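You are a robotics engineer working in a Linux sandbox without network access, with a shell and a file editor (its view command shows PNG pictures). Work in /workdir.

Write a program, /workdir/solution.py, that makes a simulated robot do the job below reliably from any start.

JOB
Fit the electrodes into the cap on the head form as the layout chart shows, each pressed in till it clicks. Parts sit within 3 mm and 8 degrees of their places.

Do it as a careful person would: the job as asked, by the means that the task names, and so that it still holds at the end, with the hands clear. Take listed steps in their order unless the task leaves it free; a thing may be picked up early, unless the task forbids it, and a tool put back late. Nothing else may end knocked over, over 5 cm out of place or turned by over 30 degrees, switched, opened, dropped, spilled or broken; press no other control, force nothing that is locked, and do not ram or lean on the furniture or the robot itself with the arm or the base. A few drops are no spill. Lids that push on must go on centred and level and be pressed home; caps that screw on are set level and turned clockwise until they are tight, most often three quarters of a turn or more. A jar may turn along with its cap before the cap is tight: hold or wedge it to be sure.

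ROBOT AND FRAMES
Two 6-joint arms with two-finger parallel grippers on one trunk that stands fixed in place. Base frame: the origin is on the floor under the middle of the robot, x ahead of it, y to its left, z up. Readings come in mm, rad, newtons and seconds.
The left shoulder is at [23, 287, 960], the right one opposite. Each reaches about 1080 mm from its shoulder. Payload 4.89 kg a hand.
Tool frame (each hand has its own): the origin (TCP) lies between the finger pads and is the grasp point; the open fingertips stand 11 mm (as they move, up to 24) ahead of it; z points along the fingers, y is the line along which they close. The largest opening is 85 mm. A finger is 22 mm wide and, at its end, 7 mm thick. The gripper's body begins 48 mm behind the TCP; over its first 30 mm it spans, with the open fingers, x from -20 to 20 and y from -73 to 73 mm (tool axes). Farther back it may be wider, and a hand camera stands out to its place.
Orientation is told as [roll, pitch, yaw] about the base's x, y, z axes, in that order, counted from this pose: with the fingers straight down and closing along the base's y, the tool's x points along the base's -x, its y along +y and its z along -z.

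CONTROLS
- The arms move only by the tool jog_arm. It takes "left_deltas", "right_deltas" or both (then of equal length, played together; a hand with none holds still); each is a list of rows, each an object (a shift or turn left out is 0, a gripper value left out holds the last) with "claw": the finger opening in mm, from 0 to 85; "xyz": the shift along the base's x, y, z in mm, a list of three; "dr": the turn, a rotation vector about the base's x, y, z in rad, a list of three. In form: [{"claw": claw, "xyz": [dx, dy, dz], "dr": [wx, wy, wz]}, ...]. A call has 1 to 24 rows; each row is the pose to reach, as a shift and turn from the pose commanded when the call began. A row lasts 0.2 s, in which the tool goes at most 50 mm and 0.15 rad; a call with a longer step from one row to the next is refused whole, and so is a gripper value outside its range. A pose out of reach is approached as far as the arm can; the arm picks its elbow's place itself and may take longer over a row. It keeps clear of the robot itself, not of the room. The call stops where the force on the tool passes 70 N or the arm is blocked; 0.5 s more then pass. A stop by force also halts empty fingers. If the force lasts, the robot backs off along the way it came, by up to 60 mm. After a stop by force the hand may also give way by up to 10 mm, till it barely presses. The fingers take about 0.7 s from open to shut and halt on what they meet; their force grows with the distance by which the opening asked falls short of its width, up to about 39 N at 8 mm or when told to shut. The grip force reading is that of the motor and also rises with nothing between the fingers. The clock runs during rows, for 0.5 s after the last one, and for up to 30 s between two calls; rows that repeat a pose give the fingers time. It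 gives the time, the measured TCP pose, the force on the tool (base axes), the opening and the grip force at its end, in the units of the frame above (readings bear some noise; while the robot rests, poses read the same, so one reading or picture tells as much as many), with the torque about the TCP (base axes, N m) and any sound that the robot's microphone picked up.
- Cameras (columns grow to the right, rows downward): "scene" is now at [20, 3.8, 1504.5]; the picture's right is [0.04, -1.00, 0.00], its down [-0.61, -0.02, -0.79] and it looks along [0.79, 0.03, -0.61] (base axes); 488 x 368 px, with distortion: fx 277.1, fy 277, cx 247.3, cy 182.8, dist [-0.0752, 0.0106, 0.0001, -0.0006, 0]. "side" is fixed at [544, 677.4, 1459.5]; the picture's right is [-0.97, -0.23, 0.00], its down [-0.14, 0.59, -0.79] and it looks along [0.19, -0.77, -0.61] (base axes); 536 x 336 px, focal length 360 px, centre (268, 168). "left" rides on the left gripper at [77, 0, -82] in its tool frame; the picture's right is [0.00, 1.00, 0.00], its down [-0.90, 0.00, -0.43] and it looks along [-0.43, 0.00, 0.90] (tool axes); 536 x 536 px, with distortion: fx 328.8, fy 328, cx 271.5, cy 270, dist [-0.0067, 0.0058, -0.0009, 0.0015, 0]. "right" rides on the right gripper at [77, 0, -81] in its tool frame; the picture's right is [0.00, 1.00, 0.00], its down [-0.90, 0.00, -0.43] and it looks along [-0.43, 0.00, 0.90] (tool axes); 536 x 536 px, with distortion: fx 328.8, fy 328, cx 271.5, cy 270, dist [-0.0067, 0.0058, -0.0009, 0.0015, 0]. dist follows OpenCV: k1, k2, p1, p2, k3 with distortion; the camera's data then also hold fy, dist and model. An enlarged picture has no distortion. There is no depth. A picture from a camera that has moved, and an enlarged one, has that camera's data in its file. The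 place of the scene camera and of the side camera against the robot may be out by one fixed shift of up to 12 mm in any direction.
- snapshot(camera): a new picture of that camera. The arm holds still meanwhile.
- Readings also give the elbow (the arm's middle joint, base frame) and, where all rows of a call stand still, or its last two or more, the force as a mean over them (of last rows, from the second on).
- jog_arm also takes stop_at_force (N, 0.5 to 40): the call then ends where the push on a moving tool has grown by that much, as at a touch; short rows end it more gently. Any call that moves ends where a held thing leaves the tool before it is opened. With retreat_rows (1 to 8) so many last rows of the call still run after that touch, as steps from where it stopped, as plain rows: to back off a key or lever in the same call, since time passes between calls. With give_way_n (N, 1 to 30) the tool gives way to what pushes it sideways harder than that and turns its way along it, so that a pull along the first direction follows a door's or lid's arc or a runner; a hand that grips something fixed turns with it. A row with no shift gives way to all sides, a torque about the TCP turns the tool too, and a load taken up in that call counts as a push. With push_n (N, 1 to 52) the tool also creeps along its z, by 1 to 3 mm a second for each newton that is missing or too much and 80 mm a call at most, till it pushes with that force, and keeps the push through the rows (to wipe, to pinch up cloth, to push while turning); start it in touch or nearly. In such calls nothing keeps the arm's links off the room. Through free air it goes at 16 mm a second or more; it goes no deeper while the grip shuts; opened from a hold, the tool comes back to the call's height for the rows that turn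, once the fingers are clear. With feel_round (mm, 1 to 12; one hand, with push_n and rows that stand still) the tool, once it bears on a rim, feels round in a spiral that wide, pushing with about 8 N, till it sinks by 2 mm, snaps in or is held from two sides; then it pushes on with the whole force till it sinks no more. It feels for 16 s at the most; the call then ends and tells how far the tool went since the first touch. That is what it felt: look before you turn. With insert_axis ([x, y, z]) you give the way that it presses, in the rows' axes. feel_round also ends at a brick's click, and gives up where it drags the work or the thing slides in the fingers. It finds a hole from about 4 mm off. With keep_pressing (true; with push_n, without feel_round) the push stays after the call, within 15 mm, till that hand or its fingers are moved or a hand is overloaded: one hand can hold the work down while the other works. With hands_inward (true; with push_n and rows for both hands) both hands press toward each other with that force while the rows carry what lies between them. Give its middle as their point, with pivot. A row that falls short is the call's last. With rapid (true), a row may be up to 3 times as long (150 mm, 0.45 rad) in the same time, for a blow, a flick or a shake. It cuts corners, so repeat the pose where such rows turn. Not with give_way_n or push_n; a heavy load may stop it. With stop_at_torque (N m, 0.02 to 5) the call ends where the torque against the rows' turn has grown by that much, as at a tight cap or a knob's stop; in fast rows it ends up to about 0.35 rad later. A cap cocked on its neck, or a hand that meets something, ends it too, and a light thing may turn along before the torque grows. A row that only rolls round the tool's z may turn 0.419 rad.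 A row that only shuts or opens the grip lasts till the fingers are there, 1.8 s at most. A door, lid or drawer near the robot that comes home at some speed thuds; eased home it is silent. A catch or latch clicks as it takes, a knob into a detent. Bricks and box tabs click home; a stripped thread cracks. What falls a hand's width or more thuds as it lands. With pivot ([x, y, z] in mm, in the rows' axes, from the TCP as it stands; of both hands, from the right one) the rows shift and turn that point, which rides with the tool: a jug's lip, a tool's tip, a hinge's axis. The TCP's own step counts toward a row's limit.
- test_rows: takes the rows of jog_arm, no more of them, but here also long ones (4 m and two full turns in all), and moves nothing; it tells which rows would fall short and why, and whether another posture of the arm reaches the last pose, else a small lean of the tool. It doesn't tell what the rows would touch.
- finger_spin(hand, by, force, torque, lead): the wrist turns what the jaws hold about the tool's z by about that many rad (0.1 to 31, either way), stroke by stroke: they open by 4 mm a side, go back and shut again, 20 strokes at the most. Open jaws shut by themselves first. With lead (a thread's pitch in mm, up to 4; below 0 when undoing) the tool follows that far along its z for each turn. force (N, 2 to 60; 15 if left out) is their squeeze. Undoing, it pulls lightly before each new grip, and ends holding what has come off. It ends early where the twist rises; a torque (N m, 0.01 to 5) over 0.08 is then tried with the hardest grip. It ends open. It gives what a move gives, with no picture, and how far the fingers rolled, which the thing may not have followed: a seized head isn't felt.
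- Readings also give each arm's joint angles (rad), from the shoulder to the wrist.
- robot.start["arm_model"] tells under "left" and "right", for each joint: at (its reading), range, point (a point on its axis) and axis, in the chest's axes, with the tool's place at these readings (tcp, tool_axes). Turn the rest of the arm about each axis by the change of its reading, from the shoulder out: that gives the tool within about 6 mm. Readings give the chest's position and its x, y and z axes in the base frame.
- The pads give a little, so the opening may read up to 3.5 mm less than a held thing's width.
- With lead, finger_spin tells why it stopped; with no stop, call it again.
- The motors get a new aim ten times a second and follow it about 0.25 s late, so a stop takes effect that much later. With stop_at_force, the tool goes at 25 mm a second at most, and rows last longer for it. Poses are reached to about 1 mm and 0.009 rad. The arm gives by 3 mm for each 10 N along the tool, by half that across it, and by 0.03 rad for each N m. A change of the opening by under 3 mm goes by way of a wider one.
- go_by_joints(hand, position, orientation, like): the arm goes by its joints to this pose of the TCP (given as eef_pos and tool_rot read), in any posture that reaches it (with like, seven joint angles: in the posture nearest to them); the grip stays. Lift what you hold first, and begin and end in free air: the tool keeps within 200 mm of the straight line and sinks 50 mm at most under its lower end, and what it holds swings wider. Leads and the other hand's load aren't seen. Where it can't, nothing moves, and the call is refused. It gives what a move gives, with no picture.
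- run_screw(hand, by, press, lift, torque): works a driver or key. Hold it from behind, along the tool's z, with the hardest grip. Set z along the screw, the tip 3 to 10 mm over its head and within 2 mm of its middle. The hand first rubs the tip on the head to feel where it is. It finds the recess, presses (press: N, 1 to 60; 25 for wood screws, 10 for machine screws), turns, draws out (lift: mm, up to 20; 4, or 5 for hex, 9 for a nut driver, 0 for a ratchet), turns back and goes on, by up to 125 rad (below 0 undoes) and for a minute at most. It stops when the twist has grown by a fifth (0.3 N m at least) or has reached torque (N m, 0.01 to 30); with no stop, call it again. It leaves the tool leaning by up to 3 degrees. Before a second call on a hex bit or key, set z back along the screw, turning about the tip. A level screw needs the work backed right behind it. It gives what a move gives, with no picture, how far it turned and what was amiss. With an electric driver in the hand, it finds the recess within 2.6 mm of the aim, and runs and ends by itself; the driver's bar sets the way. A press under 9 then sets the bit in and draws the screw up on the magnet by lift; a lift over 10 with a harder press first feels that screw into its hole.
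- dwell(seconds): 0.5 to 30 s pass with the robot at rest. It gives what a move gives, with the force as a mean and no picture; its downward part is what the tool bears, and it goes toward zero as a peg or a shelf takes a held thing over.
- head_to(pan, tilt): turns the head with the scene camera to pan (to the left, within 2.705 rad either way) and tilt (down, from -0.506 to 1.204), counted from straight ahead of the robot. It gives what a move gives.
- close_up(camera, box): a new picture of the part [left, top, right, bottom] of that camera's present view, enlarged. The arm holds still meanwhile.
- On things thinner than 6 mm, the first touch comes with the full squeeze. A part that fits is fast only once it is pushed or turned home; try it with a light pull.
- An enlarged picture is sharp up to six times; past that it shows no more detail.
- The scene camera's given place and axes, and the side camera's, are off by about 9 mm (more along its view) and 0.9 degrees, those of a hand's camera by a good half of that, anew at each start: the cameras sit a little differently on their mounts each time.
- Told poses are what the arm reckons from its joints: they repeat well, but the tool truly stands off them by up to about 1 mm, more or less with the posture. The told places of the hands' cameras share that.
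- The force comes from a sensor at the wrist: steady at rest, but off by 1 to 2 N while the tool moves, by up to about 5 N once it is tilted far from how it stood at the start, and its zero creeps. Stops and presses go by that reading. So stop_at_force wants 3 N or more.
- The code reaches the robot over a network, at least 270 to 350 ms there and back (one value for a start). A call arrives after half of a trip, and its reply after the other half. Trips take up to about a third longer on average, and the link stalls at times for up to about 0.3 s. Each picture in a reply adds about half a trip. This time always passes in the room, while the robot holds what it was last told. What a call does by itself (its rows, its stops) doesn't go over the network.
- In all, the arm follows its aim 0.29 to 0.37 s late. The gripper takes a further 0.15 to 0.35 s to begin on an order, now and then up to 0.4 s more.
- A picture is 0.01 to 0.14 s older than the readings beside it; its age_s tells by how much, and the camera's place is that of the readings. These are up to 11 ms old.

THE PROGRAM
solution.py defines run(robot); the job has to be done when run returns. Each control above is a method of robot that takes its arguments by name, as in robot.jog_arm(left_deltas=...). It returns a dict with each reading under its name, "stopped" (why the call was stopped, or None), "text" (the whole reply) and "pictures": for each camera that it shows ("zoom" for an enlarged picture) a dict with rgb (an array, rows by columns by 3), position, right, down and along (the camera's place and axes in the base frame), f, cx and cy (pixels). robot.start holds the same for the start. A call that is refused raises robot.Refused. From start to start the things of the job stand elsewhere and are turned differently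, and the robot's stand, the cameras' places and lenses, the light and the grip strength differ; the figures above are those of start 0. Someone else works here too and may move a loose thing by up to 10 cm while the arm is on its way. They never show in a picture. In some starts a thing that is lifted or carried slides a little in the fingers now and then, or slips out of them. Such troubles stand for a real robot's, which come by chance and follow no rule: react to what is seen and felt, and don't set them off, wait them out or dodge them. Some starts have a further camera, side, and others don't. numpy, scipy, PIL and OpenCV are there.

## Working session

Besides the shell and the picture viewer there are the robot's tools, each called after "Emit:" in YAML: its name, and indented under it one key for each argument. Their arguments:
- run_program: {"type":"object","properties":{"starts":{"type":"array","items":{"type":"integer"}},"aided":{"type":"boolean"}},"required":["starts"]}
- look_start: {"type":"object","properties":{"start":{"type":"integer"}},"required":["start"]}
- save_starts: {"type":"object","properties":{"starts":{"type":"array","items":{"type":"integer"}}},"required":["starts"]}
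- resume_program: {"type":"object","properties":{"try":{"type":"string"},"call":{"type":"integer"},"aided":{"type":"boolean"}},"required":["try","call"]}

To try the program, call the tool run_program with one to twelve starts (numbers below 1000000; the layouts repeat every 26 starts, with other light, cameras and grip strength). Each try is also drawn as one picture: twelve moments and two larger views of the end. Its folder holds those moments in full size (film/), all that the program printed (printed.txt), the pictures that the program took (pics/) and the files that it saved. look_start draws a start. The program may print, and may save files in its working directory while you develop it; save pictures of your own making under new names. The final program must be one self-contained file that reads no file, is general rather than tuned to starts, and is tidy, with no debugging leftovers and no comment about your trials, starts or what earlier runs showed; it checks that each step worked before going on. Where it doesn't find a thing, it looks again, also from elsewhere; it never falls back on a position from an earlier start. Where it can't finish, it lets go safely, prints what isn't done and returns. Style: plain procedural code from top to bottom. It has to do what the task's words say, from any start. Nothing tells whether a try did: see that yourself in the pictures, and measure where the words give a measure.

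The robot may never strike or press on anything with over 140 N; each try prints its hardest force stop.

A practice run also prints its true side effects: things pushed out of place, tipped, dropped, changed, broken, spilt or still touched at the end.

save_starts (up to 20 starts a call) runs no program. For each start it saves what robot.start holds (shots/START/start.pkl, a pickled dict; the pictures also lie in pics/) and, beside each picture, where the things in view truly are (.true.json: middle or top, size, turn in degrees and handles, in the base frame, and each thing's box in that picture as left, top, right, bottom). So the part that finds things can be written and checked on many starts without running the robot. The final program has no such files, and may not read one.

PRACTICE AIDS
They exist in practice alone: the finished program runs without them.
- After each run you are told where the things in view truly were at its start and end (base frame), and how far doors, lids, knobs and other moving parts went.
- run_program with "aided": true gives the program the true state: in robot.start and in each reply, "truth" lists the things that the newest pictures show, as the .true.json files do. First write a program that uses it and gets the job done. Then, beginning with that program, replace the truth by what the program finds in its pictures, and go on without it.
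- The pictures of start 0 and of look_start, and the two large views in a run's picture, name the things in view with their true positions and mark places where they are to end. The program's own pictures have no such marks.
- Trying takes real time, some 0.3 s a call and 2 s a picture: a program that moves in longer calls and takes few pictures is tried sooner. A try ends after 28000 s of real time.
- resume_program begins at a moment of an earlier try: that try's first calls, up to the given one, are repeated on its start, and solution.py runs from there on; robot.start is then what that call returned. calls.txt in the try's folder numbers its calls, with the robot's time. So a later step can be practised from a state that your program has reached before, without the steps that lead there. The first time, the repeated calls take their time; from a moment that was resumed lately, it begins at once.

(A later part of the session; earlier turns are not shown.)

```bash
cd /workdir && sed -n 520,1040p solution.py
```

```text
    labels, middles, areas = patches(view["masks"][colour])
    mask = labels > 0
    for number, (middle, area) in enumerate(zip(middles, areas), 1):
        scale = pixels_per_mm(view, at_height(view, middle, height))
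        if 430 < area / scale ** 2 < 1200:
            depth = distance_transform_edt(labels == number) / scale
            count, cores = cv2.connectedComponents(np.uint8(depth > 7))
            if count > 2:
                owners = np.float32(cores[tuple(distance_transform_edt(cores == 0, return_indices=True)[1])])
                mask &= (labels != number) | (cv2.dilate(owners, np.ones((3, 3))) == owners)
    return patches(mask)


def find_edges(image, pixels, normals, reach):
    """Where the image falls most steeply along each normal, and by how much."""
    steps = np.arange(-reach - 1, reach + 1.01, 0.25)
    profile = sample(image, pixels[:, None] + normals[:, None] * steps[:, None], np.nan)
    fall, steps = np.nan_to_num(profile[:, :-8] - profile[:, 8:]), steps[4:-4]
    peak, height = fall.argmax(1), fall.max(1)
    weight = np.maximum(fall - 0.6 * height[:, None], 0) * (abs(steps - steps[peak, None]) < 2)
    offset = weight @ steps / np.maximum(weight.sum(1), 1e-9)
    inside = (peak > 0) & (peak < len(steps) - 1)
    return pixels + normals * offset[:, None], height * inside


def sight_margin(world, eyes, targets, balls=()):
    """By how much straight lines pass the head form, the chart and any further spheres."""
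    eyes, targets = np.atleast_2d(eyes, targets)
    points = targets + (eyes - targets) * np.linspace(0.0, 1.0, 40)[:, None, None]
    margin = np.minimum(head_distance(world, points), chart_distance(world, points)).min(0)
    for centre, radius in holder_balls(world) + list(balls):
        margin = np.minimum(margin, norm(np.cross(centre - eyes, unit(targets - eyes))) - radius - 3)
    return margin


def viewpoints(world, hand, target, distances, max_slant):
    """Reachable, clear postures whose camera looks down at a target; with costs and camera places."""
    slants = [slant for slant in (0.2, 0.4, 0.6, 0.8, 1.0) if slant <= max_slant]
    sights = np.vstack([-UP] + [np.sin(slant) * round_about(UP, 12) - np.cos(slant) * UP
                                for slant in slants])
    eyes, rotations = [], []
    for ray in (unit(np.array([-0.15, 0, 1])), unit(np.array([-0.45, 0, 1]))):
        for spin in np.arange(-4, 4) * np.pi / 4:
            level = turn(spin * UP) @ FINGERS_DOWN
            for distance in distances:
                eyes.append(target - distance * sights)
                rotations.append(turn_between(level @ ray, sights) @ level)
    eyes, rotations = np.vstack(eyes), np.vstack(rotations)
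    postures = to_postures(hand, eyes - rotations @ CAMERA_PLACE, rotations)
    usable = np.isfinite(strain(postures))
    if usable.any():
        usable[usable] = np.minimum(*clearance(world, hand, postures[usable], OPEN)) > 25
    return postures[usable], strain(postures[usable]), eyes[usable]


def go_and_see(world, hand, targets, distances, facing=UP, earlier=()):
    """Bring a hand's camera squarely before some points, but well away from its earlier places."""
    middle = np.atleast_2d(targets).mean(0)
    if not take_turn(world, hand):
        return False
    postures, costs, eyes = viewpoints(world, hand, middle, distances, 1.0)
    if not len(postures):
        return False
    spin = to_postures(hand, *world["pose"][hand])[0, 5]
    costs += 8 * np.arccos(np.clip(unit(eyes - middle) @ facing, -1, 1)) + norm(eyes - middle) / 100
    costs += 0.3 * abs(postures[:, 5] - spin)
    margin = np.min([sight_margin(world, eyes, target) for target in np.atleast_2d(targets)], 0)
    costs += 2 * np.clip(10 - margin, 0, 20)
    for eye in earlier:
        costs += 80 * np.maximum(unit(eyes - middle) @ unit(eye - middle) - 0.85, 0)
    return any(travel(world, hand, postures[index]) for index in np.argsort(costs)[:3])


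def hands_for(world, point):
    """The calibrated hands, the one that is nearer to a point first."""
    return sorted(world["head_for"], key=lambda hand: norm(point - shoulder(hand)))


# ---------------------------------------------------------------- the head form

def level_pose(position, yaw):
    return np.array(position, float), turn(yaw * UP)


def yaw_of(pose):
    return np.arctan2(pose[1][1, 0], pose[1][0, 0])


def match_head(view, head, reach):
    """Draw the head form at a pose, and find the shift at which the drawing fits the picture."""
    ring = round_about(UP, 16)
    ball = np.vstack([ring * np.cos(angle) + UP * np.sin(angle) for angle in np.linspace(-1.4, 1.4, 11)])
    shapes = [(FACE[0] + ball * FACE[1] * 0.92, 0.6), (CAP[0] + ball[80:] * CAP[1], 0.15)]
    eye = to_local(head, view["pose"][0])
    for site in np.argsort(-norm(HOLDERS - eye)):
        top, normal = HOLDERS[site], NORMALS[site]
        ring, facing = round_about(normal, 16), unit(eye - top) @ normal
        rim = top + RIM_RADIUS * ring
        if facing > -0.3:
            shapes.append((np.vstack([rim, rim - HOLDER_LENGTH * normal]), 0.5))
        if facing > 0:
            shapes += [(rim, 0.75), (top - CHAMFER * normal + BORE_RADIUS * ring, 0.2)]
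    shapes = [(project(view, to_base(head, points)), shade) for points, shade in shapes]
    pixels = np.vstack([outline for outline, _ in shapes])
    size = np.array(view["grey"].shape[::-1])
    low = np.maximum(np.floor(pixels.min(0)), 0).astype(int)
    high = np.minimum(np.ceil(pixels.max(0)), size).astype(int)
    if (high - low).min() < 0.6 * np.ptp(pixels, axis=0).min():
        return -1.0, np.zeros(2)
    drawing = np.zeros((high - low)[::-1] * 2, np.float32)
    for outline, shade in shapes:
        corners = np.rint(((outline - low) * 2 + 0.5) * 16).astype(np.int32)
        cv2.fillConvexPoly(drawing, cv2.convexHull(corners), shade, cv2.LINE_8, 4)
    mask = cv2.resize(np.float32(drawing > 0), None, fx=0.5, fy=0.5, interpolation=cv2.INTER_AREA) > 0.9
    drawing = cv2.resize(np.where(drawing > 0, drawing, np.float32(0.45)), None, fx=0.5, fy=0.5,
                         interpolation=cv2.INTER_AREA)
    scale = pixels_per_mm(view, head[0])
    pad = int(reach * scale) + 1
    window = np.pad(view["grey"], pad, mode="edge")[low[1]:high[1] + 2 * pad, low[0]:high[0] + 2 * pad]
    window, drawing = (cv2.GaussianBlur(image, (0, 0), max(1.2 * scale, 0.7))
                       - cv2.GaussianBlur(image, (0, 0), 12 * scale) for image in (window, drawing))
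    window += np.random.default_rng(0).normal(0, 0.01, window.shape).astype(np.float32)
    scores = cv2.matchTemplate(window, drawing, cv2.TM_CCOEFF_NORMED, mask=np.float32(mask))
    _, score, _, best = cv2.minMaxLoc(np.nan_to_num(scores, posinf=-1, neginf=-1))
    return score, np.array(best, float) - pad


def search_head(view, guesses, reach):
    """Match each guessed pose, and give the (score, pose) that result, the best first."""
    results = []
    for head in guesses:
        score, offset = match_head(view, head, reach)
        results.append((score, (at_height(view, project(view, head[0]) + offset, head[0][2]), head[1])))
    return sorted(results, key=lambda result: -result[0])


def fit_holders(view, head):
    """Fit the head's pose to the edges of the holders' rims and bores; with the share that fits."""
    eye = to_local(head, view["pose"][0])
    points, outward, signs = [], [], []
    for top, normal in zip(HOLDERS, NORMALS):
        if unit(eye - top) @ normal > 0.45:
            ring = round_about(normal, 32)
            far = ring[ring @ unit(eye - top) < 0.05]
            points += [top + RIM_RADIUS * far, top - CHAMFER * normal + BORE_RADIUS * ring]
            outward += [np.cross(normal, far), np.cross(normal, ring)]
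            signs += [1] * len(far) + [-1] * len(ring)
    if not points:
        return head, 0.0
    points, tangents = np.vstack(points), np.vstack(outward) * np.array(signs)[:, None]
    grey, scale = cv2.GaussianBlur(view["grey"], (0, 0), 0.8), pixels_per_mm(view, head[0])

    def moved(change):
        return head[0] + change[:3], turn(change[3:] / 60) @ head[1]

    def misfit(change):
        return ((project(view, to_base(moved(change), points[good])) - edges[good]) * normals[good]).sum(1)

    change = np.zeros(6)
    for reach in (3, 2, 1.5, 1, 0.6):
        pixels = project(view, to_base(moved(change), points))
        along = unit(project(view, to_base(moved(change), points + 0.1 * tangents)) - pixels)
        normals = np.c_[-along[:, 1], along[:, 0]]
        edges, strength = find_edges(grey, pixels, normals, max(reach * scale, 2.0))
        good = strength > 0.25 * np.percentile(strength, 80)
        if good.sum() < 20:
            return head, 0.0
        change = least_squares(lambda x: np.r_[misfit(x), 0.1 * x], change, loss="cauchy", f_scale=0.5).x
    shown = sample(np.ones_like(grey), pixels) > 0
    return moved(change), (abs(misfit(change)) < max(0.2 * scale, 0.5)).sum() / max(shown.sum(), 1)


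def find_head(world):
    """Find the head form with the scene camera, turning it to either side if need be."""
    height = NOMINAL_TABLE + HEAD_HEIGHT
    for aim in (None, (0.0, 0.7), (0.6, 0.7), (-0.6, 0.7)):
        if aim:
            world["robot"].head_to(pan=aim[0], tilt=aim[1])
        guesses = [level_pose((x, y, height), np.arctan2(y, x) + yaw) for x in range(500, 1200, 160)
                   for y in range(-560, 561, 160) for yaw in (-0.9, -0.45, 0, 0.45, 0.9)]
        matches, tried = search_head(look(world, "scene"), guesses, 90), []
        for _, (place, _) in matches:
            if len(tried) == 4 or any(norm(place - other) < 120 for other in tried):
                continue
            tried.append(place)
            view = look(world, "scene", place - 70 * UP, 160)
            facing = np.arctan2(place[1], place[0])
            guesses = [level_pose(place, facing + yaw) for yaw in np.arange(-1.4, 1.41, 0.07)]
            score, head = search_head(view, guesses, 60)[0]
            if score > 0.4:
                world["head"] = head
                return True
    return False


def calibrate(world, hand):
    """Look at the cap from several sides, and solve for the camera's mount and the head's pose."""
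    if not take_turn(world, hand):
        return False
    postures, costs, eyes = viewpoints(world, hand, world["head"][0] - 15 * UP, (210, 270, 340), 0.6)
    if not len(postures):
        return False
    rotations, lines = from_postures(hand, postures)[1], eyes - world["head"][0]
    traits = np.c_[2 * rotations[:, :, 2], rotations[:, :, 0]]
    costs = 0.1 * costs + norm(lines) / 400
    novelty = 4 * unit(lines) @ UP + norm(lines) / 250 + rotations[:, 2, 0] - abs(postures[:, 5])
    seen = []
    for _ in range(10):
        index = np.argmax(novelty - costs)
        difference = norm(traits - traits[index])
        costs[difference < 0.2] += 2
        if not travel(world, hand, postures[index]):
            continue
        if not seen:
            look(world, hand)
        view = look(world, hand, world["head"][0] - 15 * UP, 100 if seen else 140)
        head = world["head"]
        for reach, yaws in ((60, np.arange(-0.2, 0.21, 0.05)), (25, [-0.03, 0, 0.03]))[bool(seen):]:
            guesses = [level_pose(head[0], yaw_of(head) + yaw) for yaw in yaws]
            _, head = search_head(view, guesses, reach)[0]
        head, share = fit_holders(view, head)
        if share < 0.5:
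            continue
        if not seen and not world["head_for"]:
            world["chart"] = world["chart"][0] + (head[0] - world["head"][0]) * [1, 1, 0], world["chart"][1]
            world["head"] = level_pose(head[0], yaw_of(head))
        novelty = np.minimum(novelty, difference) if seen else difference
        seen.append((view["told"], to_local(view["pose"], to_base(head, HOLDERS))))
        if len(seen) == 6:
            break
    if len(seen) < 4:
        return False

    def misfit(values):
        holders = to_base(level_pose(values[6:9], values[9]), HOLDERS)
        errors = [to_base(mounted(told, values[:6]), points) - holders for told, points in seen]
        return np.r_[np.ravel(errors), values[:6] * [0.1, 0.1, 0.1, 30, 30, 30]]

    result = least_squares(misfit, np.r_[np.zeros(6), world["head"][0], yaw_of(world["head"])], x_scale="jac")
    if np.sqrt(np.mean(result.fun ** 2)) > 1.0:
        return False
    world["mount"][hand] = result.x[:6]
    world["head"] = world["head_for"][hand] = level_pose(result.x[6:9], result.x[9])
    world["table"] = result.x[8] - HEAD_HEIGHT
    return True


# ---------------------------------------------------------------- the chart

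def chart_axes(yaws):
    return turn(np.multiply.outer(yaws, UP)) @ turn((CHART_LEAN - np.pi / 2) * LEFT)


def find_chart(world, view):
    """The chart's pose that puts its discs on coloured patches and the gaps between them on paper."""
    coloured = np.any([view["masks"][colour] for colour in COLOURS], 0)
    coloured = cv2.morphologyEx(coloured.astype(np.uint8), cv2.MORPH_CLOSE, np.ones((3, 3)))
    spots = (DISCS[:, None] + 14 * round_about(UP, 6)).reshape(-1, 3)
    gaps = np.array([(row, col, 0) for row in np.arange(-2.5, 3) for col in np.arange(-2.5, 3)])
    gaps = gaps * np.r_[CHART_PITCH, 0]
    not_paper = coloured | view["masks"]["wood"]
    axes = chart_axes(yaw_of(world["head"]) + np.arange(-0.9, 0.91, 0.05))
    middles = [middle for colour in COLOURS for middle, area in zip(*patches(view["masks"][colour])[1:])
               if area > 0.15 * (40 * view["f"] / 1300) ** 2]
    best = (0.0, None)
    for pixel in middles:
        for disc in DISCS:
            anchor = at_height(view, pixel, world["table"] + CHART_HEIGHT + disc[0] * np.cos(CHART_LEAN))
            if norm(anchor - world["head"][0]) < 650:
                origins = anchor - axes @ disc
                on, off = (project(view, origins[:, None] + points @ axes.transpose(0, 2, 1))
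                           for points in (spots, gaps))
                scores = sample(coloured, on).sum(1) / 6 - sample(not_paper, off).sum(1)
                if scores.max() > best[0]:
                    best = scores.max(), (origins[scores.argmax()], axes[scores.argmax()])
    return best


def refine_chart(view, chart):
    """Shift and turn the chart on the table till its discs cover the coloured patches best."""
    coloured = np.float32(np.any([view["masks"][colour] for colour in COLOURS], 0))
    coloured = cv2.GaussianBlur(coloured, (0, 0), 1.5 * pixels_per_mm(view, chart[0]))
    rings = [(DISCS[:, None] + radius * round_about(UP, 16)).reshape(-1, 3) for radius in (17, 23)]

    def moved(change):
        return chart[0] + np.r_[change[:2], 0], turn(change[2] / 100 * UP) @ chart[1]

    def mismatch(change):
        on, off = (sample(coloured, project(view, to_base(moved(change), ring))) for ring in rings)
        return off.sum() - on.sum()

    simplex = np.vstack([np.zeros(3), 6 * np.eye(3)])
    return moved(minimize(mismatch, simplex[0], method="Nelder-Mead",
                          options={"initial_simplex": simplex, "xatol": 0.2, "fatol": 0.05}).x)


def read_discs(world, view):
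    """Note the colour of each disc that shows plainly; None for a white one, which stays empty."""
    chart = world["chart"]
    paper = np.percentile(sample(view["grey"], project(view, to_base(chart, DISCS + [0, 23.5, 0]))), 75)
    in_sight = sight_margin(world, view["pose"][0], to_base(chart, DISCS + 20 * UP)) > 12
    for site in np.flatnonzero(in_sight):
        rim = project(view, to_base(chart, DISCS[site] + 16 * round_about(UP, 24)))
        letters = project(view, to_base(chart, DISCS[site] + np.mgrid[-6:7, -10:11, 0:1].reshape(3, -1).T))
        shares = {colour: sample(view["masks"][colour], rim).mean() for colour in COLOURS}
        colour = max(shares, key=shares.get)
        ground = np.percentile(sample(view["grey"], rim), 30)
        ink = np.percentile(sample(view["grey"], letters), 8)
        if shares[colour] > 0.6:
            world["layout"][site] = colour
        elif sum(shares.values()) < 0.1 and ground > 0.7 * paper and 0 < ink < 0.7 * ground:
            world["layout"][site] = None


def place_chart(world):
    """Find roughly where the chart stands, so that the arms can keep clear of it."""
    for aim in (None, (0.3, 0.6), (-0.3, 0.6), (0.8, 0.6)):
        if aim:
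            world["robot"].head_to(pan=aim[0], tilt=aim[1])
        score, chart = find_chart(world, look(world, "scene"))
        guess = chart[0] if score > 3 else to_base(world["head"], np.array([250.0, 100.0, -90.0]))
        view = look(world, "scene", guess, 220 if score > 3 else 400)
        score, chart = find_chart(world, view)
        if score > 4:
            world["chart"] = refine_chart(view, chart)
            return True
    return False


def read_chart(world):
    """Read every disc of the chart with a hand's camera, from several sides if need be."""
    earlier = []
    for hand in (hands_for(world, world["chart"][0]) * 6)[:6]:
        unread = [site for site in range(len(SITES)) if site not in world["layout"]]
        discs = to_base(world["chart"], DISCS[unread] + 20 * UP)
        if go_and_see(world, hand, discs, (330, 420, 520), world["chart"][1][:, 2], earlier):
            wide = look(world, hand)
            view = look(world, hand, world["chart"][0], 190)
            score, chart = find_chart(world, view)
            if score > 4:
                world["chart"] = refine_chart(view, chart)
                read_discs(world, view)
                scan_table(world, wide)
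            if len(world["layout"]) == len(SITES):
                return True
            earlier.append(view["pose"][0])
    return False


# ---------------------------------------------------------------- the table and the electrodes

def open_pixels(world, view):
    """Where a hand's camera sees past the head form, the chart and its own fingers to the table."""
    hand, (rows, columns) = view["camera"], view["grey"].shape
    grid = np.stack(np.meshgrid(np.linspace(0, columns, 2 * 60 + 1)[1::2],
                                np.linspace(0, rows, 2 * 60 + 1)[1::2]), -1).reshape(-1, 2)
    points = at_height(view, grid - 0.5, world["table"] + 18)
    fingers = [(to_base(world["pose"][hand], sphere[:3]), sphere[3])
               for sphere in tool_spheres(world["opening"][hand]) if sphere[2] > -70]
    margin = sight_margin(world, view["pose"][0], points, fingers)
    margin = np.minimum(margin, 650 - norm(points - view["pose"][0]))
    return cv2.resize(np.float32(np.clip(margin, -20, 20)).reshape(60, 60), (columns, rows)) > 1


def map_table(world, view, clear):
    """Mark as free each cell through which bare wood is seen, at the height of the racks."""
    wood = despeckle(view["masks"]["wood"] & clear)
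    _, labels, stats, middles = cv2.connectedComponentsWithStats(1 - wood)
    ranges = to_local(view["pose"], at_height(view, middles, world["table"]))[:, 2]
    small = stats[:, 4] * (ranges / view["f"]) ** 2 < 900
    small &= ~np.isin(np.arange(len(small)), np.r_[labels[[0, -1]].ravel(), labels[:, [0, -1]].ravel()])
    cells = np.moveaxis(np.indices(MAP_SHAPE), 0, -1) * MAP_CELL + MAP_CORNER
    cells = np.dstack([cells, np.full(MAP_SHAPE, world["table"] + RACK_HEIGHT)])
    world["free"] |= sample((wood > 0) | small[labels], project(view, cells)) > 0.99
    world["free"] |= (abs(to_local(world["head"], cells)[..., :2]) < FOOT_PLATE + 14).all(-1)
    world["room"] = np.maximum(distance_transform_edt(world["free"]) - 0.5, 0) * MAP_CELL


def over_table(world, point):
    """Whether the table has been seen on two opposite sides of a point."""
    nearby = point + np.multiply.outer((0, 16, 30, 60), round_about(UP, 12))
    sides = world["free"][map_cells(nearby)].any(0)
    return (sides[:6] & sides[6:]).any()


def scan_table(world, view):
    """Bring the map and the list of loose electrodes up to date with a hand camera's view."""
    clear = open_pixels(world, view)
    map_table(world, view, clear)
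    depth = distance_transform_edt(np.pad(clear, 1))[1:-1, 1:-1]

    def plainly_seen(point, margin):
        return sample(depth, project(view, point[None]))[0] > margin * pixels_per_mm(view, point)

    seen = []
    for colour in COLOURS:
        for middle, area in zip(*electrode_patches(view, colour, world["table"] + 17)[1:]):
            centre = at_height(view, middle, world["table"] + 17)
            size = area / pixels_per_mm(view, centre) ** 2
            if 85 < size < 900 and plainly_seen(centre, 2) and over_table(world, centre):
                seen.append({"colour": colour, "centre": centre, "axis": UP})
    world["loose"] = seen + [one for one in world["loose"] if not plainly_seen(one["centre"], 12)
                             and all(norm(one["centre"] - new["centre"]) > 18 for new in seen)]
    world["unseen"] = [point for point in world["unseen"] if not plainly_seen(point + 17 * UP, 12)]


def search_table(world):
    """Look at the part of the table that is nearest to the head form and not yet seen."""
    points = np.array(world["unseen"])
    nearest = points[norm(points - world["head"][0]).argmin()]
    target = points[norm(points - nearest) < 160].mean(0) / 2 + nearest / 2 + 17 * UP
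    for hand in hands_for(world, target):
        if go_and_see(world, hand, [target, nearest + 17 * UP], (340, 420)):
            scan_table(world, look(world, hand))
            break
    world["unseen"] = [point for point in world["unseen"] if norm(point - nearest) > 30]


def sight(view, colour, near):
    """A view with the patch of a colour that is nearest to a point, and its outline; or None."""
    scale = pixels_per_mm(view, near)
    labels, middles, areas = electrode_patches(view, colour, near[2])
    large = areas > 60 * scale ** 2
    distances = np.where(large, norm(middles - project(view, near)) / scale, np.inf)
    if not (distances < 18).any():
        return None
    core = labels == distances.argmin() + 1
    others = np.r_[False, large][labels] & ~core
    away = distance_transform_edt(~core) / scale
    if others.any():
        away[~core & (distance_transform_edt(~others) < 3 * scale)] = np.inf
    image = cv2.GaussianBlur(view["image"], (0, 0), 1.0)
    tint = image / (image.sum(2, keepdims=True) + 0.02)
    around = (away > 3) & (away < 5)
    likeness = tint @ (np.median(tint[core], 0) - np.median(tint[around], 0))
    least = 0.25 * np.median(likeness[core]) + 0.75 * np.percentile(likeness[around], 92)
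    shaded = (away < 3) & (likeness > least)
    labels = cv2.connectedComponents(despeckle(core | shaded, 5))[1]
    patch = labels == np.bincount(labels[core]).argmax()
    return {**view, "patch": patch, "outline": (np.argwhere(patch)[:, ::-1] @ DIRECTIONS.T).max(0) + 0.3}


def outline_errors(seen, centre, axis):
    """How far, in mm, an electrode at some pose would reach past an outline in each direction."""
    ring = round_about(axis, 40)
    points = np.vstack([centre + along * axis + radius * ring for along, radius in BODY_PROFILE])
    return ((project(seen, points) @ DIRECTIONS.T).max(0) - seen["outline"]) / pixels_per_mm(seen, centre)


def fit_pose(sightings, centre, axis, level=False):
    """The misfit, centre and axis that match some outlines best; if level, at the same height and tilt."""
    freedom = np.array([1, 1, 0, 0, 0, 0.1] if level else [1, 1, 1, 0.1, 0.1, 0.1])

    def pose(change):
        return centre + (change * freedom)[:3], turn((change * freedom)[3:]) @ axis

    def errors(change):
        return np.concatenate([change / 300] + [outline_errors(seen, *pose(change)) for seen in sightings])

    result = least_squares(errors, np.zeros(6), loss="soft_l1", f_scale=0.1, max_nfev=60)
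    return np.minimum(abs(result.fun[6:]), 1).mean(), *pose(result.x)


def pin_evidence(seen, centre, axis):
    """How much a view tells for the pin being at the lower end of an axis, and not at the upper."""
    toward = unit(seen["pose"][0] - centre)
    if abs(axis @ toward) > 0.55:
        facing = np.sign(axis @ toward)
        face = centre + facing * BODY_HALF * axis + 2.5 * round_about(axis, 8)
        return facing * (2 * sample(seen["patch"], project(seen, face)).mean() - 1)
    contrasts = []
    for way in (-axis, axis):
        points = (centre + np.linspace(14.5, 17, 4)[:, None, None] * way
                  + np.linspace(-7, 7, 29)[:, None] * unit(np.cross(axis, toward)))
        profile = np.stack([sample(seen["image"][..., channel], project(seen, points)).mean(0)
                            for channel in range(3)], -1)
        contrasts.append(norm(profile[2:] - profile[:-2]).sum() / max(profile.mean(), 0.01))
    return (contrasts[0] - contrasts[1]) / max(sum(contrasts), 0.01)


def middle_of(seen, height):
    return at_height(seen, 2 * seen["outline"] @ DIRECTIONS / len(DIRECTIONS), height)


def measure_standing(world, seen):
    """The centre and axis of an electrode that plainly stands on the table; else None."""
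    error, centre, axis = fit_pose([seen], middle_of(seen, world["table"] + rest_height(UP)), UP, True)
    return (centre, axis) if error < 0.2 and pin_evidence(seen, centre, axis) > 0 else None


def measure_anyhow(world, sightings):
    """The centre and axis of an electrode that rests in any way, from two views; or None."""
    start = middle_of(sightings[0], world["table"] + 15)
    error, centre, axis = min((fit_pose(sightings, start, axis) for axis in (UP, *round_about(UP, 8)[:4])),
                              key=lambda fit: fit[0])
    if sum(pin_evidence(seen, centre, axis) for seen in sightings) < 0:
        axis = -axis
    if abs(axis[2]) > 0.96:
        axis = np.sign(axis[2]) * UP
    elif abs(axis[2]) < 0.2:
        axis = unit(axis * [1, 1, 0])
    if centre[2] < world["table"] + rest_height(axis) + 3:
        centre = middle_of(sightings[0], world["table"] + rest_height(axis))
        _, centre, axis = fit_pose(sightings[:1], centre, axis, True)
    return (centre, axis) if error < 0.6 else None


def measure_slide(world, hand):
    """How far the held electrode has slid across the line of sight, in the tool's frame."""
    held, tool = world["held"][hand], world["pose"][hand]
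    centre = to_base(tool, held["centre"])
    seen = sight(look(world, hand, centre, 35), held["colour"], centre)
    if seen is None:
        return np.zeros(3)
    errors = outline_errors(seen, centre, tool[1] @ held["axis"])
    upper, lower = (np.median(errors[side * DIRECTIONS[:, 1] > 0.9]) for side in (-1, 1))
    return np.median([0, upper, -lower]) * unit(np.cross(held["centre"] - CAMERA_PLACE, LEFT))


# ---------------------------------------------------------------- planning
# A grip is an electrode's centre and axis in the tool's frame, with the fingers' opening before it.
```

```bash
cd /workdir && sed -n 1040,1548p solution.py
```

```text
# A grip is an electrode's centre and axis in the tool's frame, with the fingers' opening before it.

def grip_at(tilt, centre, cost, opening=OPEN):
    return {"centre": np.array(centre, float), "axis": np.array([np.sin(tilt), 0, -np.cos(tilt)]),
            "cost": cost, "opening": opening}


def top_grip(degrees, cover, opening=OPEN, lean=0.0):
    """A grip over so much of an electrode's top, which is tilted along the pads and may lean across."""
    tilt = np.radians(degrees)
    axis = np.array([np.sin(tilt), 0, -np.cos(tilt)])
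    through = np.array([-6 * np.clip(2 * tilt, -1, 1), 0, PAD_TIP - 5])
    pad_reach = PAD_HALF_WIDTH * abs(np.sin(tilt)) + PAD_TIP * np.cos(tilt)
    centre = through - axis * (pad_reach - cover + BODY_HALF + through @ axis)
    grip = grip_at(tilt, centre, 1.5 * abs(tilt) + 0.2 * (14 - cover) + 10 * abs(lean), opening)
    return {**grip, "axis": turn(lean * AHEAD) @ axis}


FITTING_GRIPS = [top_grip(tilt, cover)
                 for tilt in (0, 15, -15, 30, -30, 45, -45, 55, 63) for cover in (14, 10)]
ROUGH_GRIPS = [top_grip(tilt, cover, WIDE_OPEN)
               for tilt in (0, 15, -15, 28, -28, 40, -40, 50, -48, 58, 65) for cover in (15, 13)]
ROUGH_GRIPS += [top_grip(tilt, 11, WIDE_OPEN, lean)
                for tilt in (0, 15, -15, 30, -30, 45, -45) for lean in (-0.24, 0.24)]
RAISING_GRIPS = [grip_at(np.pi / 3, (4.0, 0, 20.8), 2.0), grip_at(np.pi / 3, (5.0, 0, 22.5), 3.0)]
LAYING_GRIPS = [grip_at(np.pi / 2, (0, 0, 19.0), 0.0), grip_at(-np.pi / 2, (0, 0, 19.0), 0.0),
                grip_at(-2 * np.pi / 3, (-3.0, 0, 24.3), 2.0)]
SHUT_FINGERS = grip_at(0.0, (0, 0, PAD_TIP + BODY_HALF), 0.0)


def seat(head, site):
    """The centre and axis of an electrode that is home in a holder."""
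    return to_base(head, HOLDERS[site] + BODY_HALF * NORMALS[site]), head[1] @ NORMALS[site]


def way_in(position, rotation, normal=None):
    """Three positions of the tool that lead down to the table, or along a holder's normal."""
    if normal is None:
        above = position + np.interp(-rotation[..., 2:, 2], (0.55, 0.7), (5, 18)) * UP
        return np.stack([above - 45 * rotation[..., 2], above, position], -2)
    return np.stack([position + lift * normal for lift in (32, 15, 0)], -2)


def way_costs(world, hand, ways, rotations, opening, site=None, place=None):
    """The cost of each way in: high near one that failed, infinite if out of reach or not clear."""
    postures = to_postures(hand, ways.reshape(-1, 3), np.repeat(rotations, 3, 0))
    costs = strain(postures).reshape(-1, 3).max(1)
    for position, rotation in world["failed_ways"]:
        turned_alike = (rotations * rotation).sum((1, 2)) > 1 + 2 * np.cos(0.4)
        costs += 4 * (turned_alike & (norm(ways.reshape(-1, 3, 3)[:, 2] - position) < 20))
    usable = np.isfinite(costs)
    if usable.any():
        things, table = (gaps.reshape(-1, 3).min(1) for gaps in clearance(
            world, hand, postures[np.repeat(usable, 3)], opening, None, site, place))
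        tightness = 3 * np.exp(-np.maximum(things, 0) / 4)
        costs[usable] += np.where((things > 0.5) & (table > 0), tightness, np.inf)
    return costs


def approaches(world, hand, grips, centre, axis, site=None):
    """For each grip, the cost and the tool's rotation of the best way in to an electrode's pose."""
    sideways = round_about(axis, 120 if world["thorough"] else 36)
    frames = np.stack([np.cross(sideways, axis), sideways, np.broadcast_to(axis, sideways.shape)], 2)
    axes = np.array([grip["axis"] for grip in grips])
    across = unit(np.cross(LEFT, axes))
    rotations = frames @ np.stack([across, np.cross(axes, across), axes], 1)[:, None]
    positions = np.array([centre - turned @ grip["centre"] for turned, grip in zip(rotations, grips)])
    ways = way_in(positions, rotations, None if site is None else axis)
    costs = way_costs(world, hand, ways, rotations.reshape(-1, 3, 3), grips[0]["opening"], site, centre)
    costs = costs.reshape(len(grips), -1)
    return costs.min(1), rotations[np.arange(len(grips)), costs.argmin(1)]


def open_sites(world, colour=None):
    """The holders still to be filled. The far ones come first, so that no hand reaches over a full one."""
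    sites = [site for site, wanted in world["layout"].items()
             if wanted and site not in world["fitted"] and colour in (None, wanted)]
    return sorted(sites, key=lambda site: -seat(world["head"], site)[0][0])


def holder_costs(world, colour):
    """For each hand and open holder of a colour, the cost of going there with each fitting grip."""
    return {(hand, site): 5 * rank + approaches(world, hand, FITTING_GRIPS, *seat(head, site), site)[0]
            for hand, head in world["head_for"].items()
            for rank, site in enumerate(open_sites(world, colour))}


def cheapest(plans):
    possible = (plan for plan in plans if np.isfinite(plan["cost"]))
    return min(possible, key=lambda plan: plan["cost"], default=None)


def plan_fitting(world, centre, axis, to_holders):
    """The best way to take a standing electrode straight to a holder, or None."""
    picks = {hand: approaches(world, hand, FITTING_GRIPS, centre, axis) for hand in world["head_for"]}
    return cheapest({"cost": pick + fit + grip["cost"] + 0.4 * (hand != world["active"]), "hand": hand,
                     "grip": grip, "rotation": rotation, "site": site}
                    for (hand, site), fits in to_holders.items()
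                    for grip, pick, rotation, fit in zip(FITTING_GRIPS, *picks[hand], fits))


def free_spots(world, near):
    """Places on the table with room for an electrode and the hand, the best first."""
    spots = table_points(world, 500, 45)
    headroom = np.minimum(head_distance(world, spots + 130 * UP), chart_distance(world, spots))
    room = np.min([world["room"][map_cells(spots)], headroom - 35]
                  + [norm(spots[:, :2] - one["centre"][:2]) - 15 for one in world["loose"]], 0)
    costs = (norm(spots - near) + 2 * norm(spots[:, :2] - [600, 0])
             - 6 * np.minimum(room, 80) - 4 * np.minimum(headroom, 180))
    return spots[room > 35][np.argsort(costs[room > 35])][:25]


def can_go_on(world, centre, axis, to_holders):
    """Whether an electrode that is set down so can be stood up or, if it stands, be fitted."""
    if axis[2] < 0.5:
        return any(np.isfinite(approaches(world, hand, RAISING_GRIPS, centre, axis)[0]).any()
                   for hand in world["head_for"])
    return to_holders is None or plan_fitting(world, centre, axis, to_holders) is not None


def plan_transfer(world, centre, axis, grips, new_axes, height, to_holders=None):
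    """A way to set an electrode down on a free spot, from where it can go on; or None."""
    picks = [{"cost": cost + grip["cost"], "hand": hand, "grip": grip, "rotation": rotation}
             for hand in world["head_for"]
             for grip, cost, rotation in zip(grips, *approaches(world, hand, grips, centre, axis))
             if np.isfinite(cost)]
    for spot in free_spots(world, centre) + height * UP if picks else []:
        plan = cheapest({**pick, "rest": (spot, new_axis), "cost": pick["cost"]
                         + approaches(world, pick["hand"], [pick["grip"]], spot, new_axis)[0][0]}
                        for new_axis in new_axes if can_go_on(world, spot, new_axis, to_holders)
                        for pick in picks)
        if plan:
            return plan
    return None


def shut_in(world, centre):
    """Whether a full cap would bar or narrow the arms' way to an electrode, lying or else standing."""
    full = {**world, "fitted": [site for site, colour in world["layout"].items() if colour]}
    for grips, height in ((ROUGH_GRIPS[::2], BODY_RADIUS), (FITTING_GRIPS[::2], rest_height(UP))):
        place = np.r_[centre[:2], world["table"] + height]
        now, later = (min(approaches(state, hand, grips, place, UP)[0].min() for hand in world["head_for"])
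                      for state in (world, full))
        if np.isfinite(now):
            return later > now + 0.5
    return False


def plan_move(world, one, to_holders):
    """What to do with an electrode: fit it, stand it up, lay it handily or just get it into the open."""
    centre, axis = one["centre"], one["axis"]
    plan = plan_fitting(world, centre, axis, to_holders) if axis[2] > 0.5 else None
    if axis[2] > -0.5 and (plan is None or shut_in(world, centre)):
        grips = FITTING_GRIPS + RAISING_GRIPS
        plan = plan_transfer(world, centre, axis, grips, [UP], rest_height(UP), to_holders) or plan
    if plan is None and axis[2] <= 0.5:
        plan = plan_transfer(world, centre, axis, LAYING_GRIPS, round_about(UP, 8), BODY_RADIUS)
    if plan is None and axis[2] < 0.96 and one["tries"]:
        plan = plan_transfer(world, centre, UP, ROUGH_GRIPS, [UP], rest_height(axis))
    return plan


def choose_next(world, electrodes):
    """The electrode to handle next, the hand to look at it, and the costs of going to its holders.

    First come those that a full cap would shut in, and last those that have given trouble.
    Among equals it is the easiest one of the colour that is needed next.
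    """
    ranks = [one["tries"] - 3 * shut_in(world, one["centre"]) for one in electrodes]
    electrodes = [one for one, rank in zip(electrodes, ranks) if rank == min(ranks)]
    colours = [one["colour"] for one in electrodes]
    colour = next(world["layout"][site] for site in open_sites(world) if world["layout"][site] in colours)
    to_holders = holder_costs(world, colour)
    alike = [one for one in electrodes if one["colour"] == colour]
    plans = [plan_fitting(world, one["centre"], UP, to_holders) for one in alike]
    index = np.argmin([plan["cost"] if plan else norm(one["centre"]) for one, plan in zip(alike, plans)])
    hand = plans[index]["hand"] if plans[index] else hands_for(world, alike[index]["centre"])[0]
    return alike[index], hand, to_holders


# ---------------------------------------------------------------- handling

def force_on(world, hand):
    return np.array(world["reading"][f"{hand}_force"], float)


def holds(world, hand, grip):
    """Whether the shut fingers stand as far apart as an electrode in this grip would keep them."""
    return 14.0 < world["reading"][f"{hand}_grip_width"] < grip["opening"] - 9.5


def press(world, hand, direction, distance, force, zero):
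    """Creep along a direction, yielding sideways, till a holder clicks or the push reaches a force."""
    clicks = world["clicks"]
    while distance > 0:
        load = force_on(world, hand) - zero
        push = -load @ direction
        if push >= (min(force, 5) if world["clicks"] > clicks else force):
            break
        step = np.clip((force - push) * GIVE_ALONG, 1.0, 2.0)
        aside = 0.7 * GIVE_ACROSS * (load + push * direction)
        distance -= step
        if not shift(world, hand, step * direction + aside / max(norm(aside), 1)):
            break


def ease_off(world, hand, zero):
    """Let the arm relax, so that it doesn't spring aside when the fingers open."""
    for _ in range(4):
        load, along = force_on(world, hand) - zero, world["pose"][hand][1][:, 2]
        if norm(load) < 2.0:
            break
        shift(world, hand, 0.8 * (GIVE_ACROSS * load + (GIVE_ALONG - GIVE_ACROSS) * (load @ along) * along))


def back_out(world, hand, normal=None):
    position, rotation = world["pose"][hand]
    far, middle, _ = way_in(position, rotation, normal)
    stops = ((position + middle) / 2, middle, (middle + far) / 2, far, far)
    return follow(world, hand, [(stop, rotation) for stop in stops])


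def let_go(world, hand, grip, normal=None):
    """Open the fingers and leave by the way in."""
    set_fingers(world, hand, grip["opening"])
    world["held"][hand] = None
    back_out(world, hand, normal)


def go_before(world, hand, position, rotation, normal=None):
    """Travel to the far end of the way in to a pose."""
    return travel(world, hand, to_postures(hand, way_in(position, rotation, normal)[0], rotation)[0])


def forget_table(world):
    """Something has moved: all of the table may have to be looked at again, the foot plate too."""
    plate = to_base(world["head"], round_about(UP, 12) * [68, 60, 0] - HEAD_HEIGHT * UP)
    world["unseen"] = [*plate, *table_points(world, 650, 50)]


def inspect(world, hand, one):
    """Measure how an electrode rests, from above and if in doubt from a second side; or None."""
    distances, tries = (210, 270, 340, 420), one["tries"]
    facing = unit(UP + 0.3 * min(tries, 1) * round_about(UP, 5)[2 * tries % 5])
    if not go_and_see(world, hand, one["centre"], distances, facing):
        return None
    scan_table(world, look(world, hand))
    alike = [new for new in world["loose"] if new["colour"] == one["colour"]]
    centre = min((new["centre"] for new in alike), key=lambda new: norm(new - one["centre"]), default=None)
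    if centre is None or norm(centre - one["centre"]) > 30:
        forget_table(world)
        return None
    first = sight(look(world, hand, centre, 40), one["colour"], centre)
    pose = measure_standing(world, first) if first and not tries else None
    if first and not pose and go_and_see(world, hand, centre, distances, UP, [first["pose"][0]]):
        second = sight(look(world, hand, centre, 40), one["colour"], centre)
        pose = second and measure_anyhow(world, [first, second])
    return pose and {**one, "centre": pose[0], "axis": pose[1]}


def pick(world, one, plan):
    """Grip an electrode and lift it. False, with the fingers open and clear, if that fails."""
    hand, grip, rotation = plan["hand"], plan["grip"], plan["rotation"]
    position = one["centre"] - rotation @ grip["centre"]
    if not take_turn(world, hand):
        return False
    if world["opening"][hand] != grip["opening"]:
        set_fingers(world, hand, grip["opening"])
    if not go_before(world, hand, position, rotation):
        return False
    view = look(world, hand, one["centre"], 55)
    scan_table(world, view)
    seen = sight(view, one["colour"], one["centre"])
    if seen is None or np.median(abs(outline_errors(seen, one["centre"], one["axis"]))) > 1.5:
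        scan_table(world, look(world, hand))
        forget_table(world)
        return False
    way = way_in(position, rotation)
    if not np.isfinite(way_costs(world, hand, way, rotation[None], grip["opening"], None, one["centre"])[0]):
        return False
    if all(move_straight(world, hand, stop, rotation, step=step, stop_at_force=8)
           for stop, step in zip(way[1:], (5, 3))):
        tool = read_pose(world["reading"], hand)
        set_fingers(world, hand, 0)
        if holds(world, hand, grip):
            world["loose"] = [other for other in world["loose"] if norm(other["centre"] - one["centre"]) > 15]
            world["held"][hand] = {**grip, "colour": one["colour"],
                                   "centre": to_local(tool, one["centre"]) * [1, 0, 1],
                                   "axis": unit(rotation @ grip["axis"] @ tool[1] * [1, 0, 1])}
            back_out(world, hand)
            return True
    world["failed_ways"].append((position, rotation))
    let_go(world, hand, grip)
    return False


def bring(world, hand, centre, axis, site=None):
    """Carry the held electrode before a place. False if there is no way or it was lost on it."""
    held = world["held"][hand]
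    costs, rotations = approaches(world, hand, [held], centre, axis, site)
    position, normal = centre - rotations[0] @ held["centre"], None if site is None else axis
    return (np.isfinite(costs[0]) and go_before(world, hand, position, rotations[0], normal)
            and holds(world, hand, held))


def aligned(world, hand, centre, axis):
    """The tool's pose, turned as little as may be, that has the held electrode at a pose."""
    held, rotation = world["held"][hand], world["pose"][hand][1]
    rotation = turn_between(rotation @ held["axis"], axis) @ rotation
    return centre - rotation @ held["centre"], rotation


def set_down(world, hand, centre, axis):
    """Lower the held electrode till it touches the table, and let go. True if it is down."""
    held = world["held"][hand]
    if not bring(world, hand, centre, axis):
        return False
    position, rotation = aligned(world, hand, centre, axis)
    if not move_straight(world, hand, position + 18 * UP, rotation, step=12, rest=2):
        back_out(world, hand)
        return False
    zero = force_on(world, hand)
    if move_straight(world, hand, position + 3 * UP, rotation, step=2, stop_at_force=4):
        press(world, hand, -UP, 6, 1.5, zero)
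    ease_off(world, hand, zero)
    let_go(world, hand, held)
    world["loose"].append({"colour": held["colour"], "centre": centre, "axis": UP})
    return True


def insert(world, hand, site):
    """Press the held electrode into a holder till it clicks, and let go. False if it didn't click."""
    held, (centre, normal) = world["held"][hand], seat(world["head"], site)
    if not bring(world, hand, centre, normal, site):
        return False
    slide = measure_slide(world, hand)
    if norm(slide) > 0.7:
        held["centre"] = held["centre"] + slide
    if norm(slide) > 4:
        return False
    position, rotation = aligned(world, hand, centre, normal)
    zero, clicks = force_on(world, hand), world["clicks"]
    if move_straight(world, hand, position + 9 * normal, rotation, step=3, stop_at_force=6):
        press(world, hand, -normal, 17, 16, zero)
    if world["clicks"] <= clicks and holds(world, hand, held):
        ease_off(world, hand, zero)
        follow(world, hand, [world["pose"][hand]] * 3,
               push_n=16, feel_round=5, insert_axis=(-normal).tolist())
        world["pose"][hand] = read_pose(world["reading"], hand)
    if world["clicks"] <= clicks:
        world["failed_ways"].append((position, rotation))
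        back_out(world, hand, normal)
        return False
    ease_off(world, hand, zero + 4 * normal)
    let_go(world, hand, held, normal)
    world["fitted"].append(site)
    return True


def give_up_hold(world, hand):
    """Lower the held electrode till something is touched, and let go."""
    shift(world, hand, (world["table"] - world["pose"][hand][0][2]) * UP, step=5, stop_at_force=5)
    let_go(world, hand, world["held"][hand])


def deliver(world, one, plan):
    """Take the held electrode where the plan says; failing that, back to where it came from."""
    hand, held = plan["hand"], world["held"][plan["hand"]]
    for attempt in range(5):
        if not holds(world, hand, held):
            world["held"][hand] = None
            set_fingers(world, hand, OPEN)
            forget_table(world)
            return False
        if attempt == 0:
            if insert(world, hand, plan["site"]) if "site" in plan else set_down(world, hand, *plan["rest"]):
                return True
        elif set_down(world, hand, one["centre"], plan["rotation"] @ plan["grip"]["axis"]):
            return False
    give_up_hold(world, hand)
    forget_table(world)
    return False


def handle(world, one, hand, to_holders):
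    """Take one loose electrode a step further: into its holder, or to a better place."""
    one = inspect(world, hand, one)
    plan = one and plan_move(world, one, to_holders)
    return bool(plan) and pick(world, one, plan) and deliver(world, one, plan)


def press_home(world, site):
    """Press on a fitted electrode's top with shut fingers."""
    ways = [(*approaches(world, hand, [SHUT_FINGERS], *seat(head, site), site), hand)
            for hand, head in world["head_for"].items()]
    costs, rotations, hand = min(ways, key=lambda way: way[0][0])
    centre, normal = seat(world["head_for"][hand], site)
    position = centre - rotations[0] @ SHUT_FINGERS["centre"]
    if (np.isfinite(costs[0]) and take_turn(world, hand)
            and go_before(world, hand, position, rotations[0], normal)):
        set_fingers(world, hand, 0)
        zero = force_on(world, hand)
        move_straight(world, hand, position + 6 * normal, rotations[0], step=3, stop_at_force=5)
        press(world, hand, -normal, 14, 16, zero)
        back_out(world, hand, normal)
        set_fingers(world, hand, OPEN)


def check_cap(world):
    """Look at the cap, and strike off any holder that doesn't show its electrode."""
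    hand = world["active"]
    if not go_and_see(world, hand, world["head"][0] + 45 * UP, (250, 320)):
        return
    look(world, hand)
    view = look(world, hand, world["head"][0], 120)
    for site in list(world["fitted"]):
        centre, normal = seat(world["head"], site)
        spots = project(view, centre + 4 * normal + 5 * round_about(normal, 12))
        if sample(view["masks"][world["layout"][site]], spots).mean() < 0.4:
            world["fitted"].remove(site)
            forget_table(world)


# ---------------------------------------------------------------- the job

def new_world(robot):
    cameras = ("scene", *SIDE)
    return {"robot": robot, "reading": robot.start, "clicks": 0, "active": "left", "thorough": False,
            "pose": {hand: read_pose(robot.start, hand) for hand in SIDE},
            "opening": dict.fromkeys(SIDE, 85.0), "held": dict.fromkeys(SIDE),
            "mount": {camera: np.zeros(6) for camera in cameras},
            "gain": {camera: np.ones(3, np.float32) for camera in cameras}, "wide": {},
            "table": NOMINAL_TABLE, "head": None, "head_for": {}, "chart": None,
            "free": np.zeros(MAP_SHAPE, bool), "room": np.zeros(MAP_SHAPE), "unseen": [],
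            "layout": {}, "fitted": [], "loose": [], "failed_ways": []}


def get_ready(world):
    """Find the head form, calibrate the hands and read the chart. Tells what is amiss, if anything."""
    for hand in SIDE:
        park(world, hand)
        set_fingers(world, hand, OPEN)
    if not find_head(world):
        return "the head form was not found"
    if not place_chart(world):
        return "the layout chart was not found"
    for hand in ("right", "left") * 2:
        if hand not in world["head_for"]:
            calibrate(world, hand)
    if not world["head_for"]:
        return "no hand could measure the cap's holders"
    if not read_chart(world):
        return "the layout chart could not be read"
    return None


def fit_all(world):
    """Find all the electrodes that are still wanted, and handle them one by one."""
    failures, searched_again = [], False
    forget_table(world)
    for _ in range(350):
        if not open_sites(world):
            check_cap(world)
            if not open_sites(world):
                break
        wanted = [{**one, "tries": sum(norm(one["centre"] - place) < 20 for place in failures)}
                  for one in world["loose"] if open_sites(world, one["colour"])]
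        at_hand = [one["colour"] for one in wanted if one["tries"] < 2]
        missing = any(len(open_sites(world, colour)) > at_hand.count(colour) for colour in COLOURS)
        wanted = [one for one in wanted if one["tries"] < 5]
        if missing and world["unseen"]:
            search_table(world)
        elif wanted:
            one, hand, to_holders = choose_next(world, wanted)
            world["thorough"] = one["tries"] > 1
            if not handle(world, one, hand, to_holders):
                failures.append(one["centre"])
            world["thorough"] = False
        elif not searched_again:
            searched_again = True
            forget_table(world)
        else:
            break
    for site in world["fitted"][::-1]:
        if world["clicks"] < len(world["fitted"]):
            press_home(world, site)


def run(robot):
    world = new_world(robot)
    try:
        trouble = get_ready(world)
        if trouble is None:
            fit_all(world)
    except robot.Refused as refusal:
        trouble = f"the robot refused a call ({refusal})"
    for hand in SIDE:
        if world["held"][hand]:
            give_up_hold(world, hand)
        park(world, hand)
    if trouble:
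        print(f"Not done: {trouble}.")
    for site in open_sites(world):
        print(f"Not done: no {world['layout'][site]} electrode is in {NAMES[site]}.")
    silent = len(world["fitted"]) - world["clicks"]
    if silent > 0:
        print(f"Not sure: {silent} of the fitted electrodes were not heard to click.")
    elif not (trouble or open_sites(world)):
        print(f"All {len(world['fitted'])} electrodes are fitted and have clicked.")
```

View /workdir/runs/019_start63/film.png

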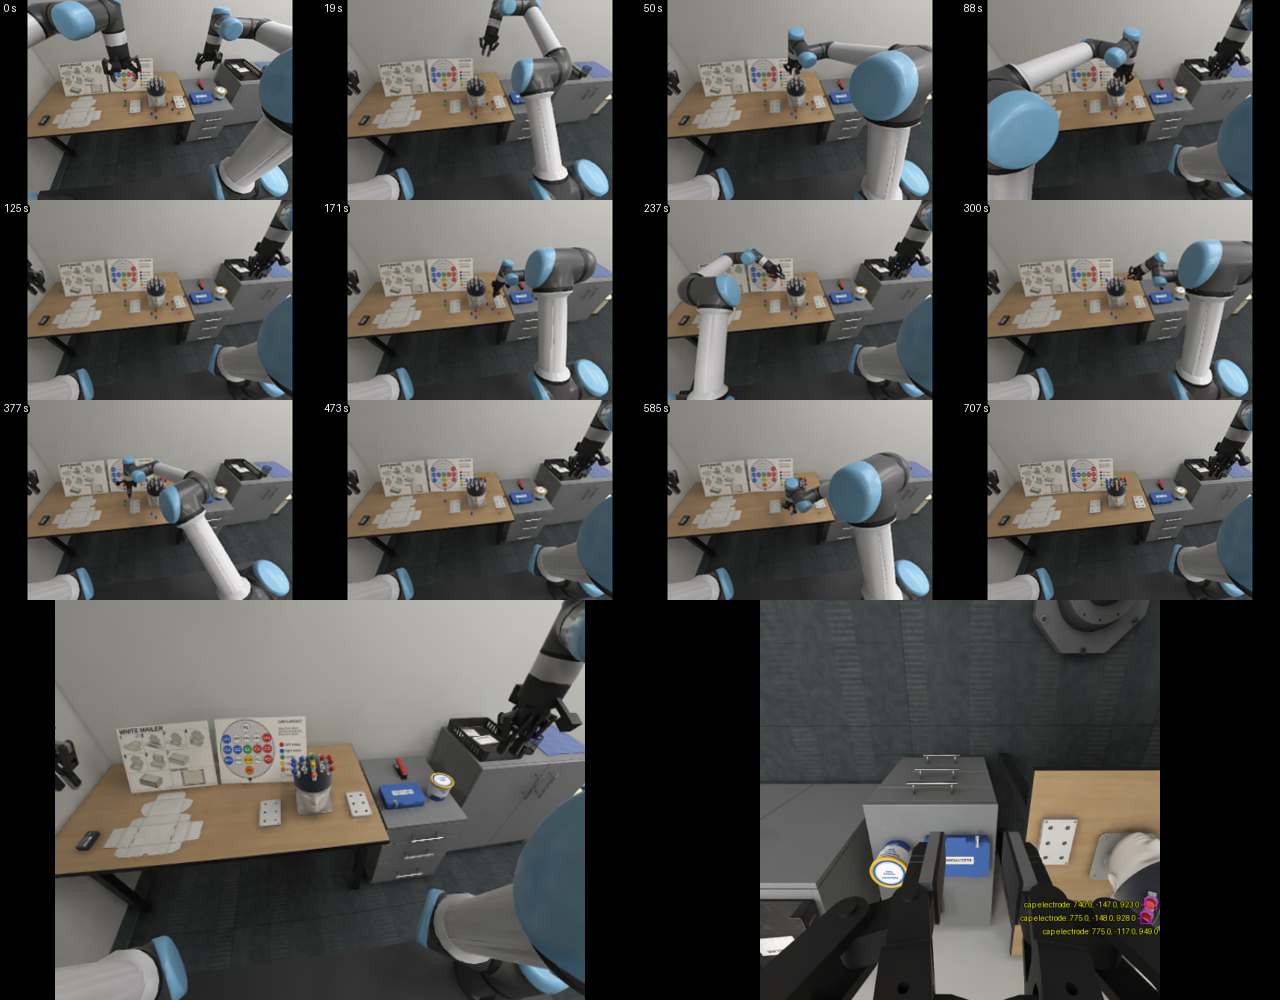

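```bash
cd /workdir && cat runs/019_start62/printed.txt; head -5 runs/019_start62/calls.txt; sed -n 225,275p runs/019_start62/calls.txt | cut -c1-200; cat runs/021_start62/solution.py; cat runs/021_start62/printed.txt | head -30
```

```text
Not done: no blue electrode is in FC4.
1 2.2 s jog_arm
2 4.6 s jog_arm
3 7.2 s jog_arm
4 9.3 s jog_arm
5 9.7 s snapshot
225 535.7 s jog_arm
226 537.7 s jog_arm
227 542.7 s jog_arm
228 544.3 s jog_arm
229 546.5 s jog_arm
230 549.2 s jog_arm
231 550.6 s jog_arm
232 551.9 s jog_arm
233 553.3 s jog_arm
234 554.6 s jog_arm
235 556.0 s jog_arm
236 557.3 s jog_arm
237 558.6 s jog_arm
238 560.4 s jog_arm
239 562.3 s jog_arm
240 570.4 s jog_arm
241 570.8 s snapshot
242 571.6 s close_up
243 574.0 s jog_arm
244 574.4 s close_up
245 576.6 s jog_arm
246 581.6 s jog_arm
247 585.3 s jog_arm
248 585.6 s close_up
249 589.0 s jog_arm
250 591.5 s jog_arm
251 593.5 s jog_arm
252 595.5 s jog_arm
253 600.0 s jog_arm
254 601.9 s jog_arm
255 606.5 s jog_arm
256 610.6 s jog_arm
257 611.0 s snapshot
258 616.6 s jog_arm
259 618.0 s jog_arm
260 618.3 s snapshot
261 624.0 s jog_arm
262 627.9 s jog_arm
263 628.3 s snapshot
264 631.7 s jog_arm
265 632.0 s snapshot
266 634.6 s jog_arm
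267 635.0 s snapshot
268 638.4 s jog_arm
269 638.8 s snapshot
270 642.6 s jog_arm
271 643.0 s snapshot
272 646.2 s jog_arm
273 646.5 s snapshot
274 649.7 s jog_arm
275 650.1 s snapshot
def run(robot):
    s = robot.start
    print({k: s.get(k) for k in ("clock", "left_eef_pos", "left_tool_rot", "left_force", "left_grip_width", "left_gripper_force", "stopped", "heard")})
    r = robot.snapshot(camera="left")
{'clock': 274.6, 'left_eef_pos': [857.4, -73.7, 947.2], 'left_tool_rot': [0.487, 0.177, -3.056], 'left_force': [-0.9, -0.2, 0.9], 'left_grip_width': 16.7, 'left_gripper_force': 27.4, 'stopped': None, 'heard': None}
```

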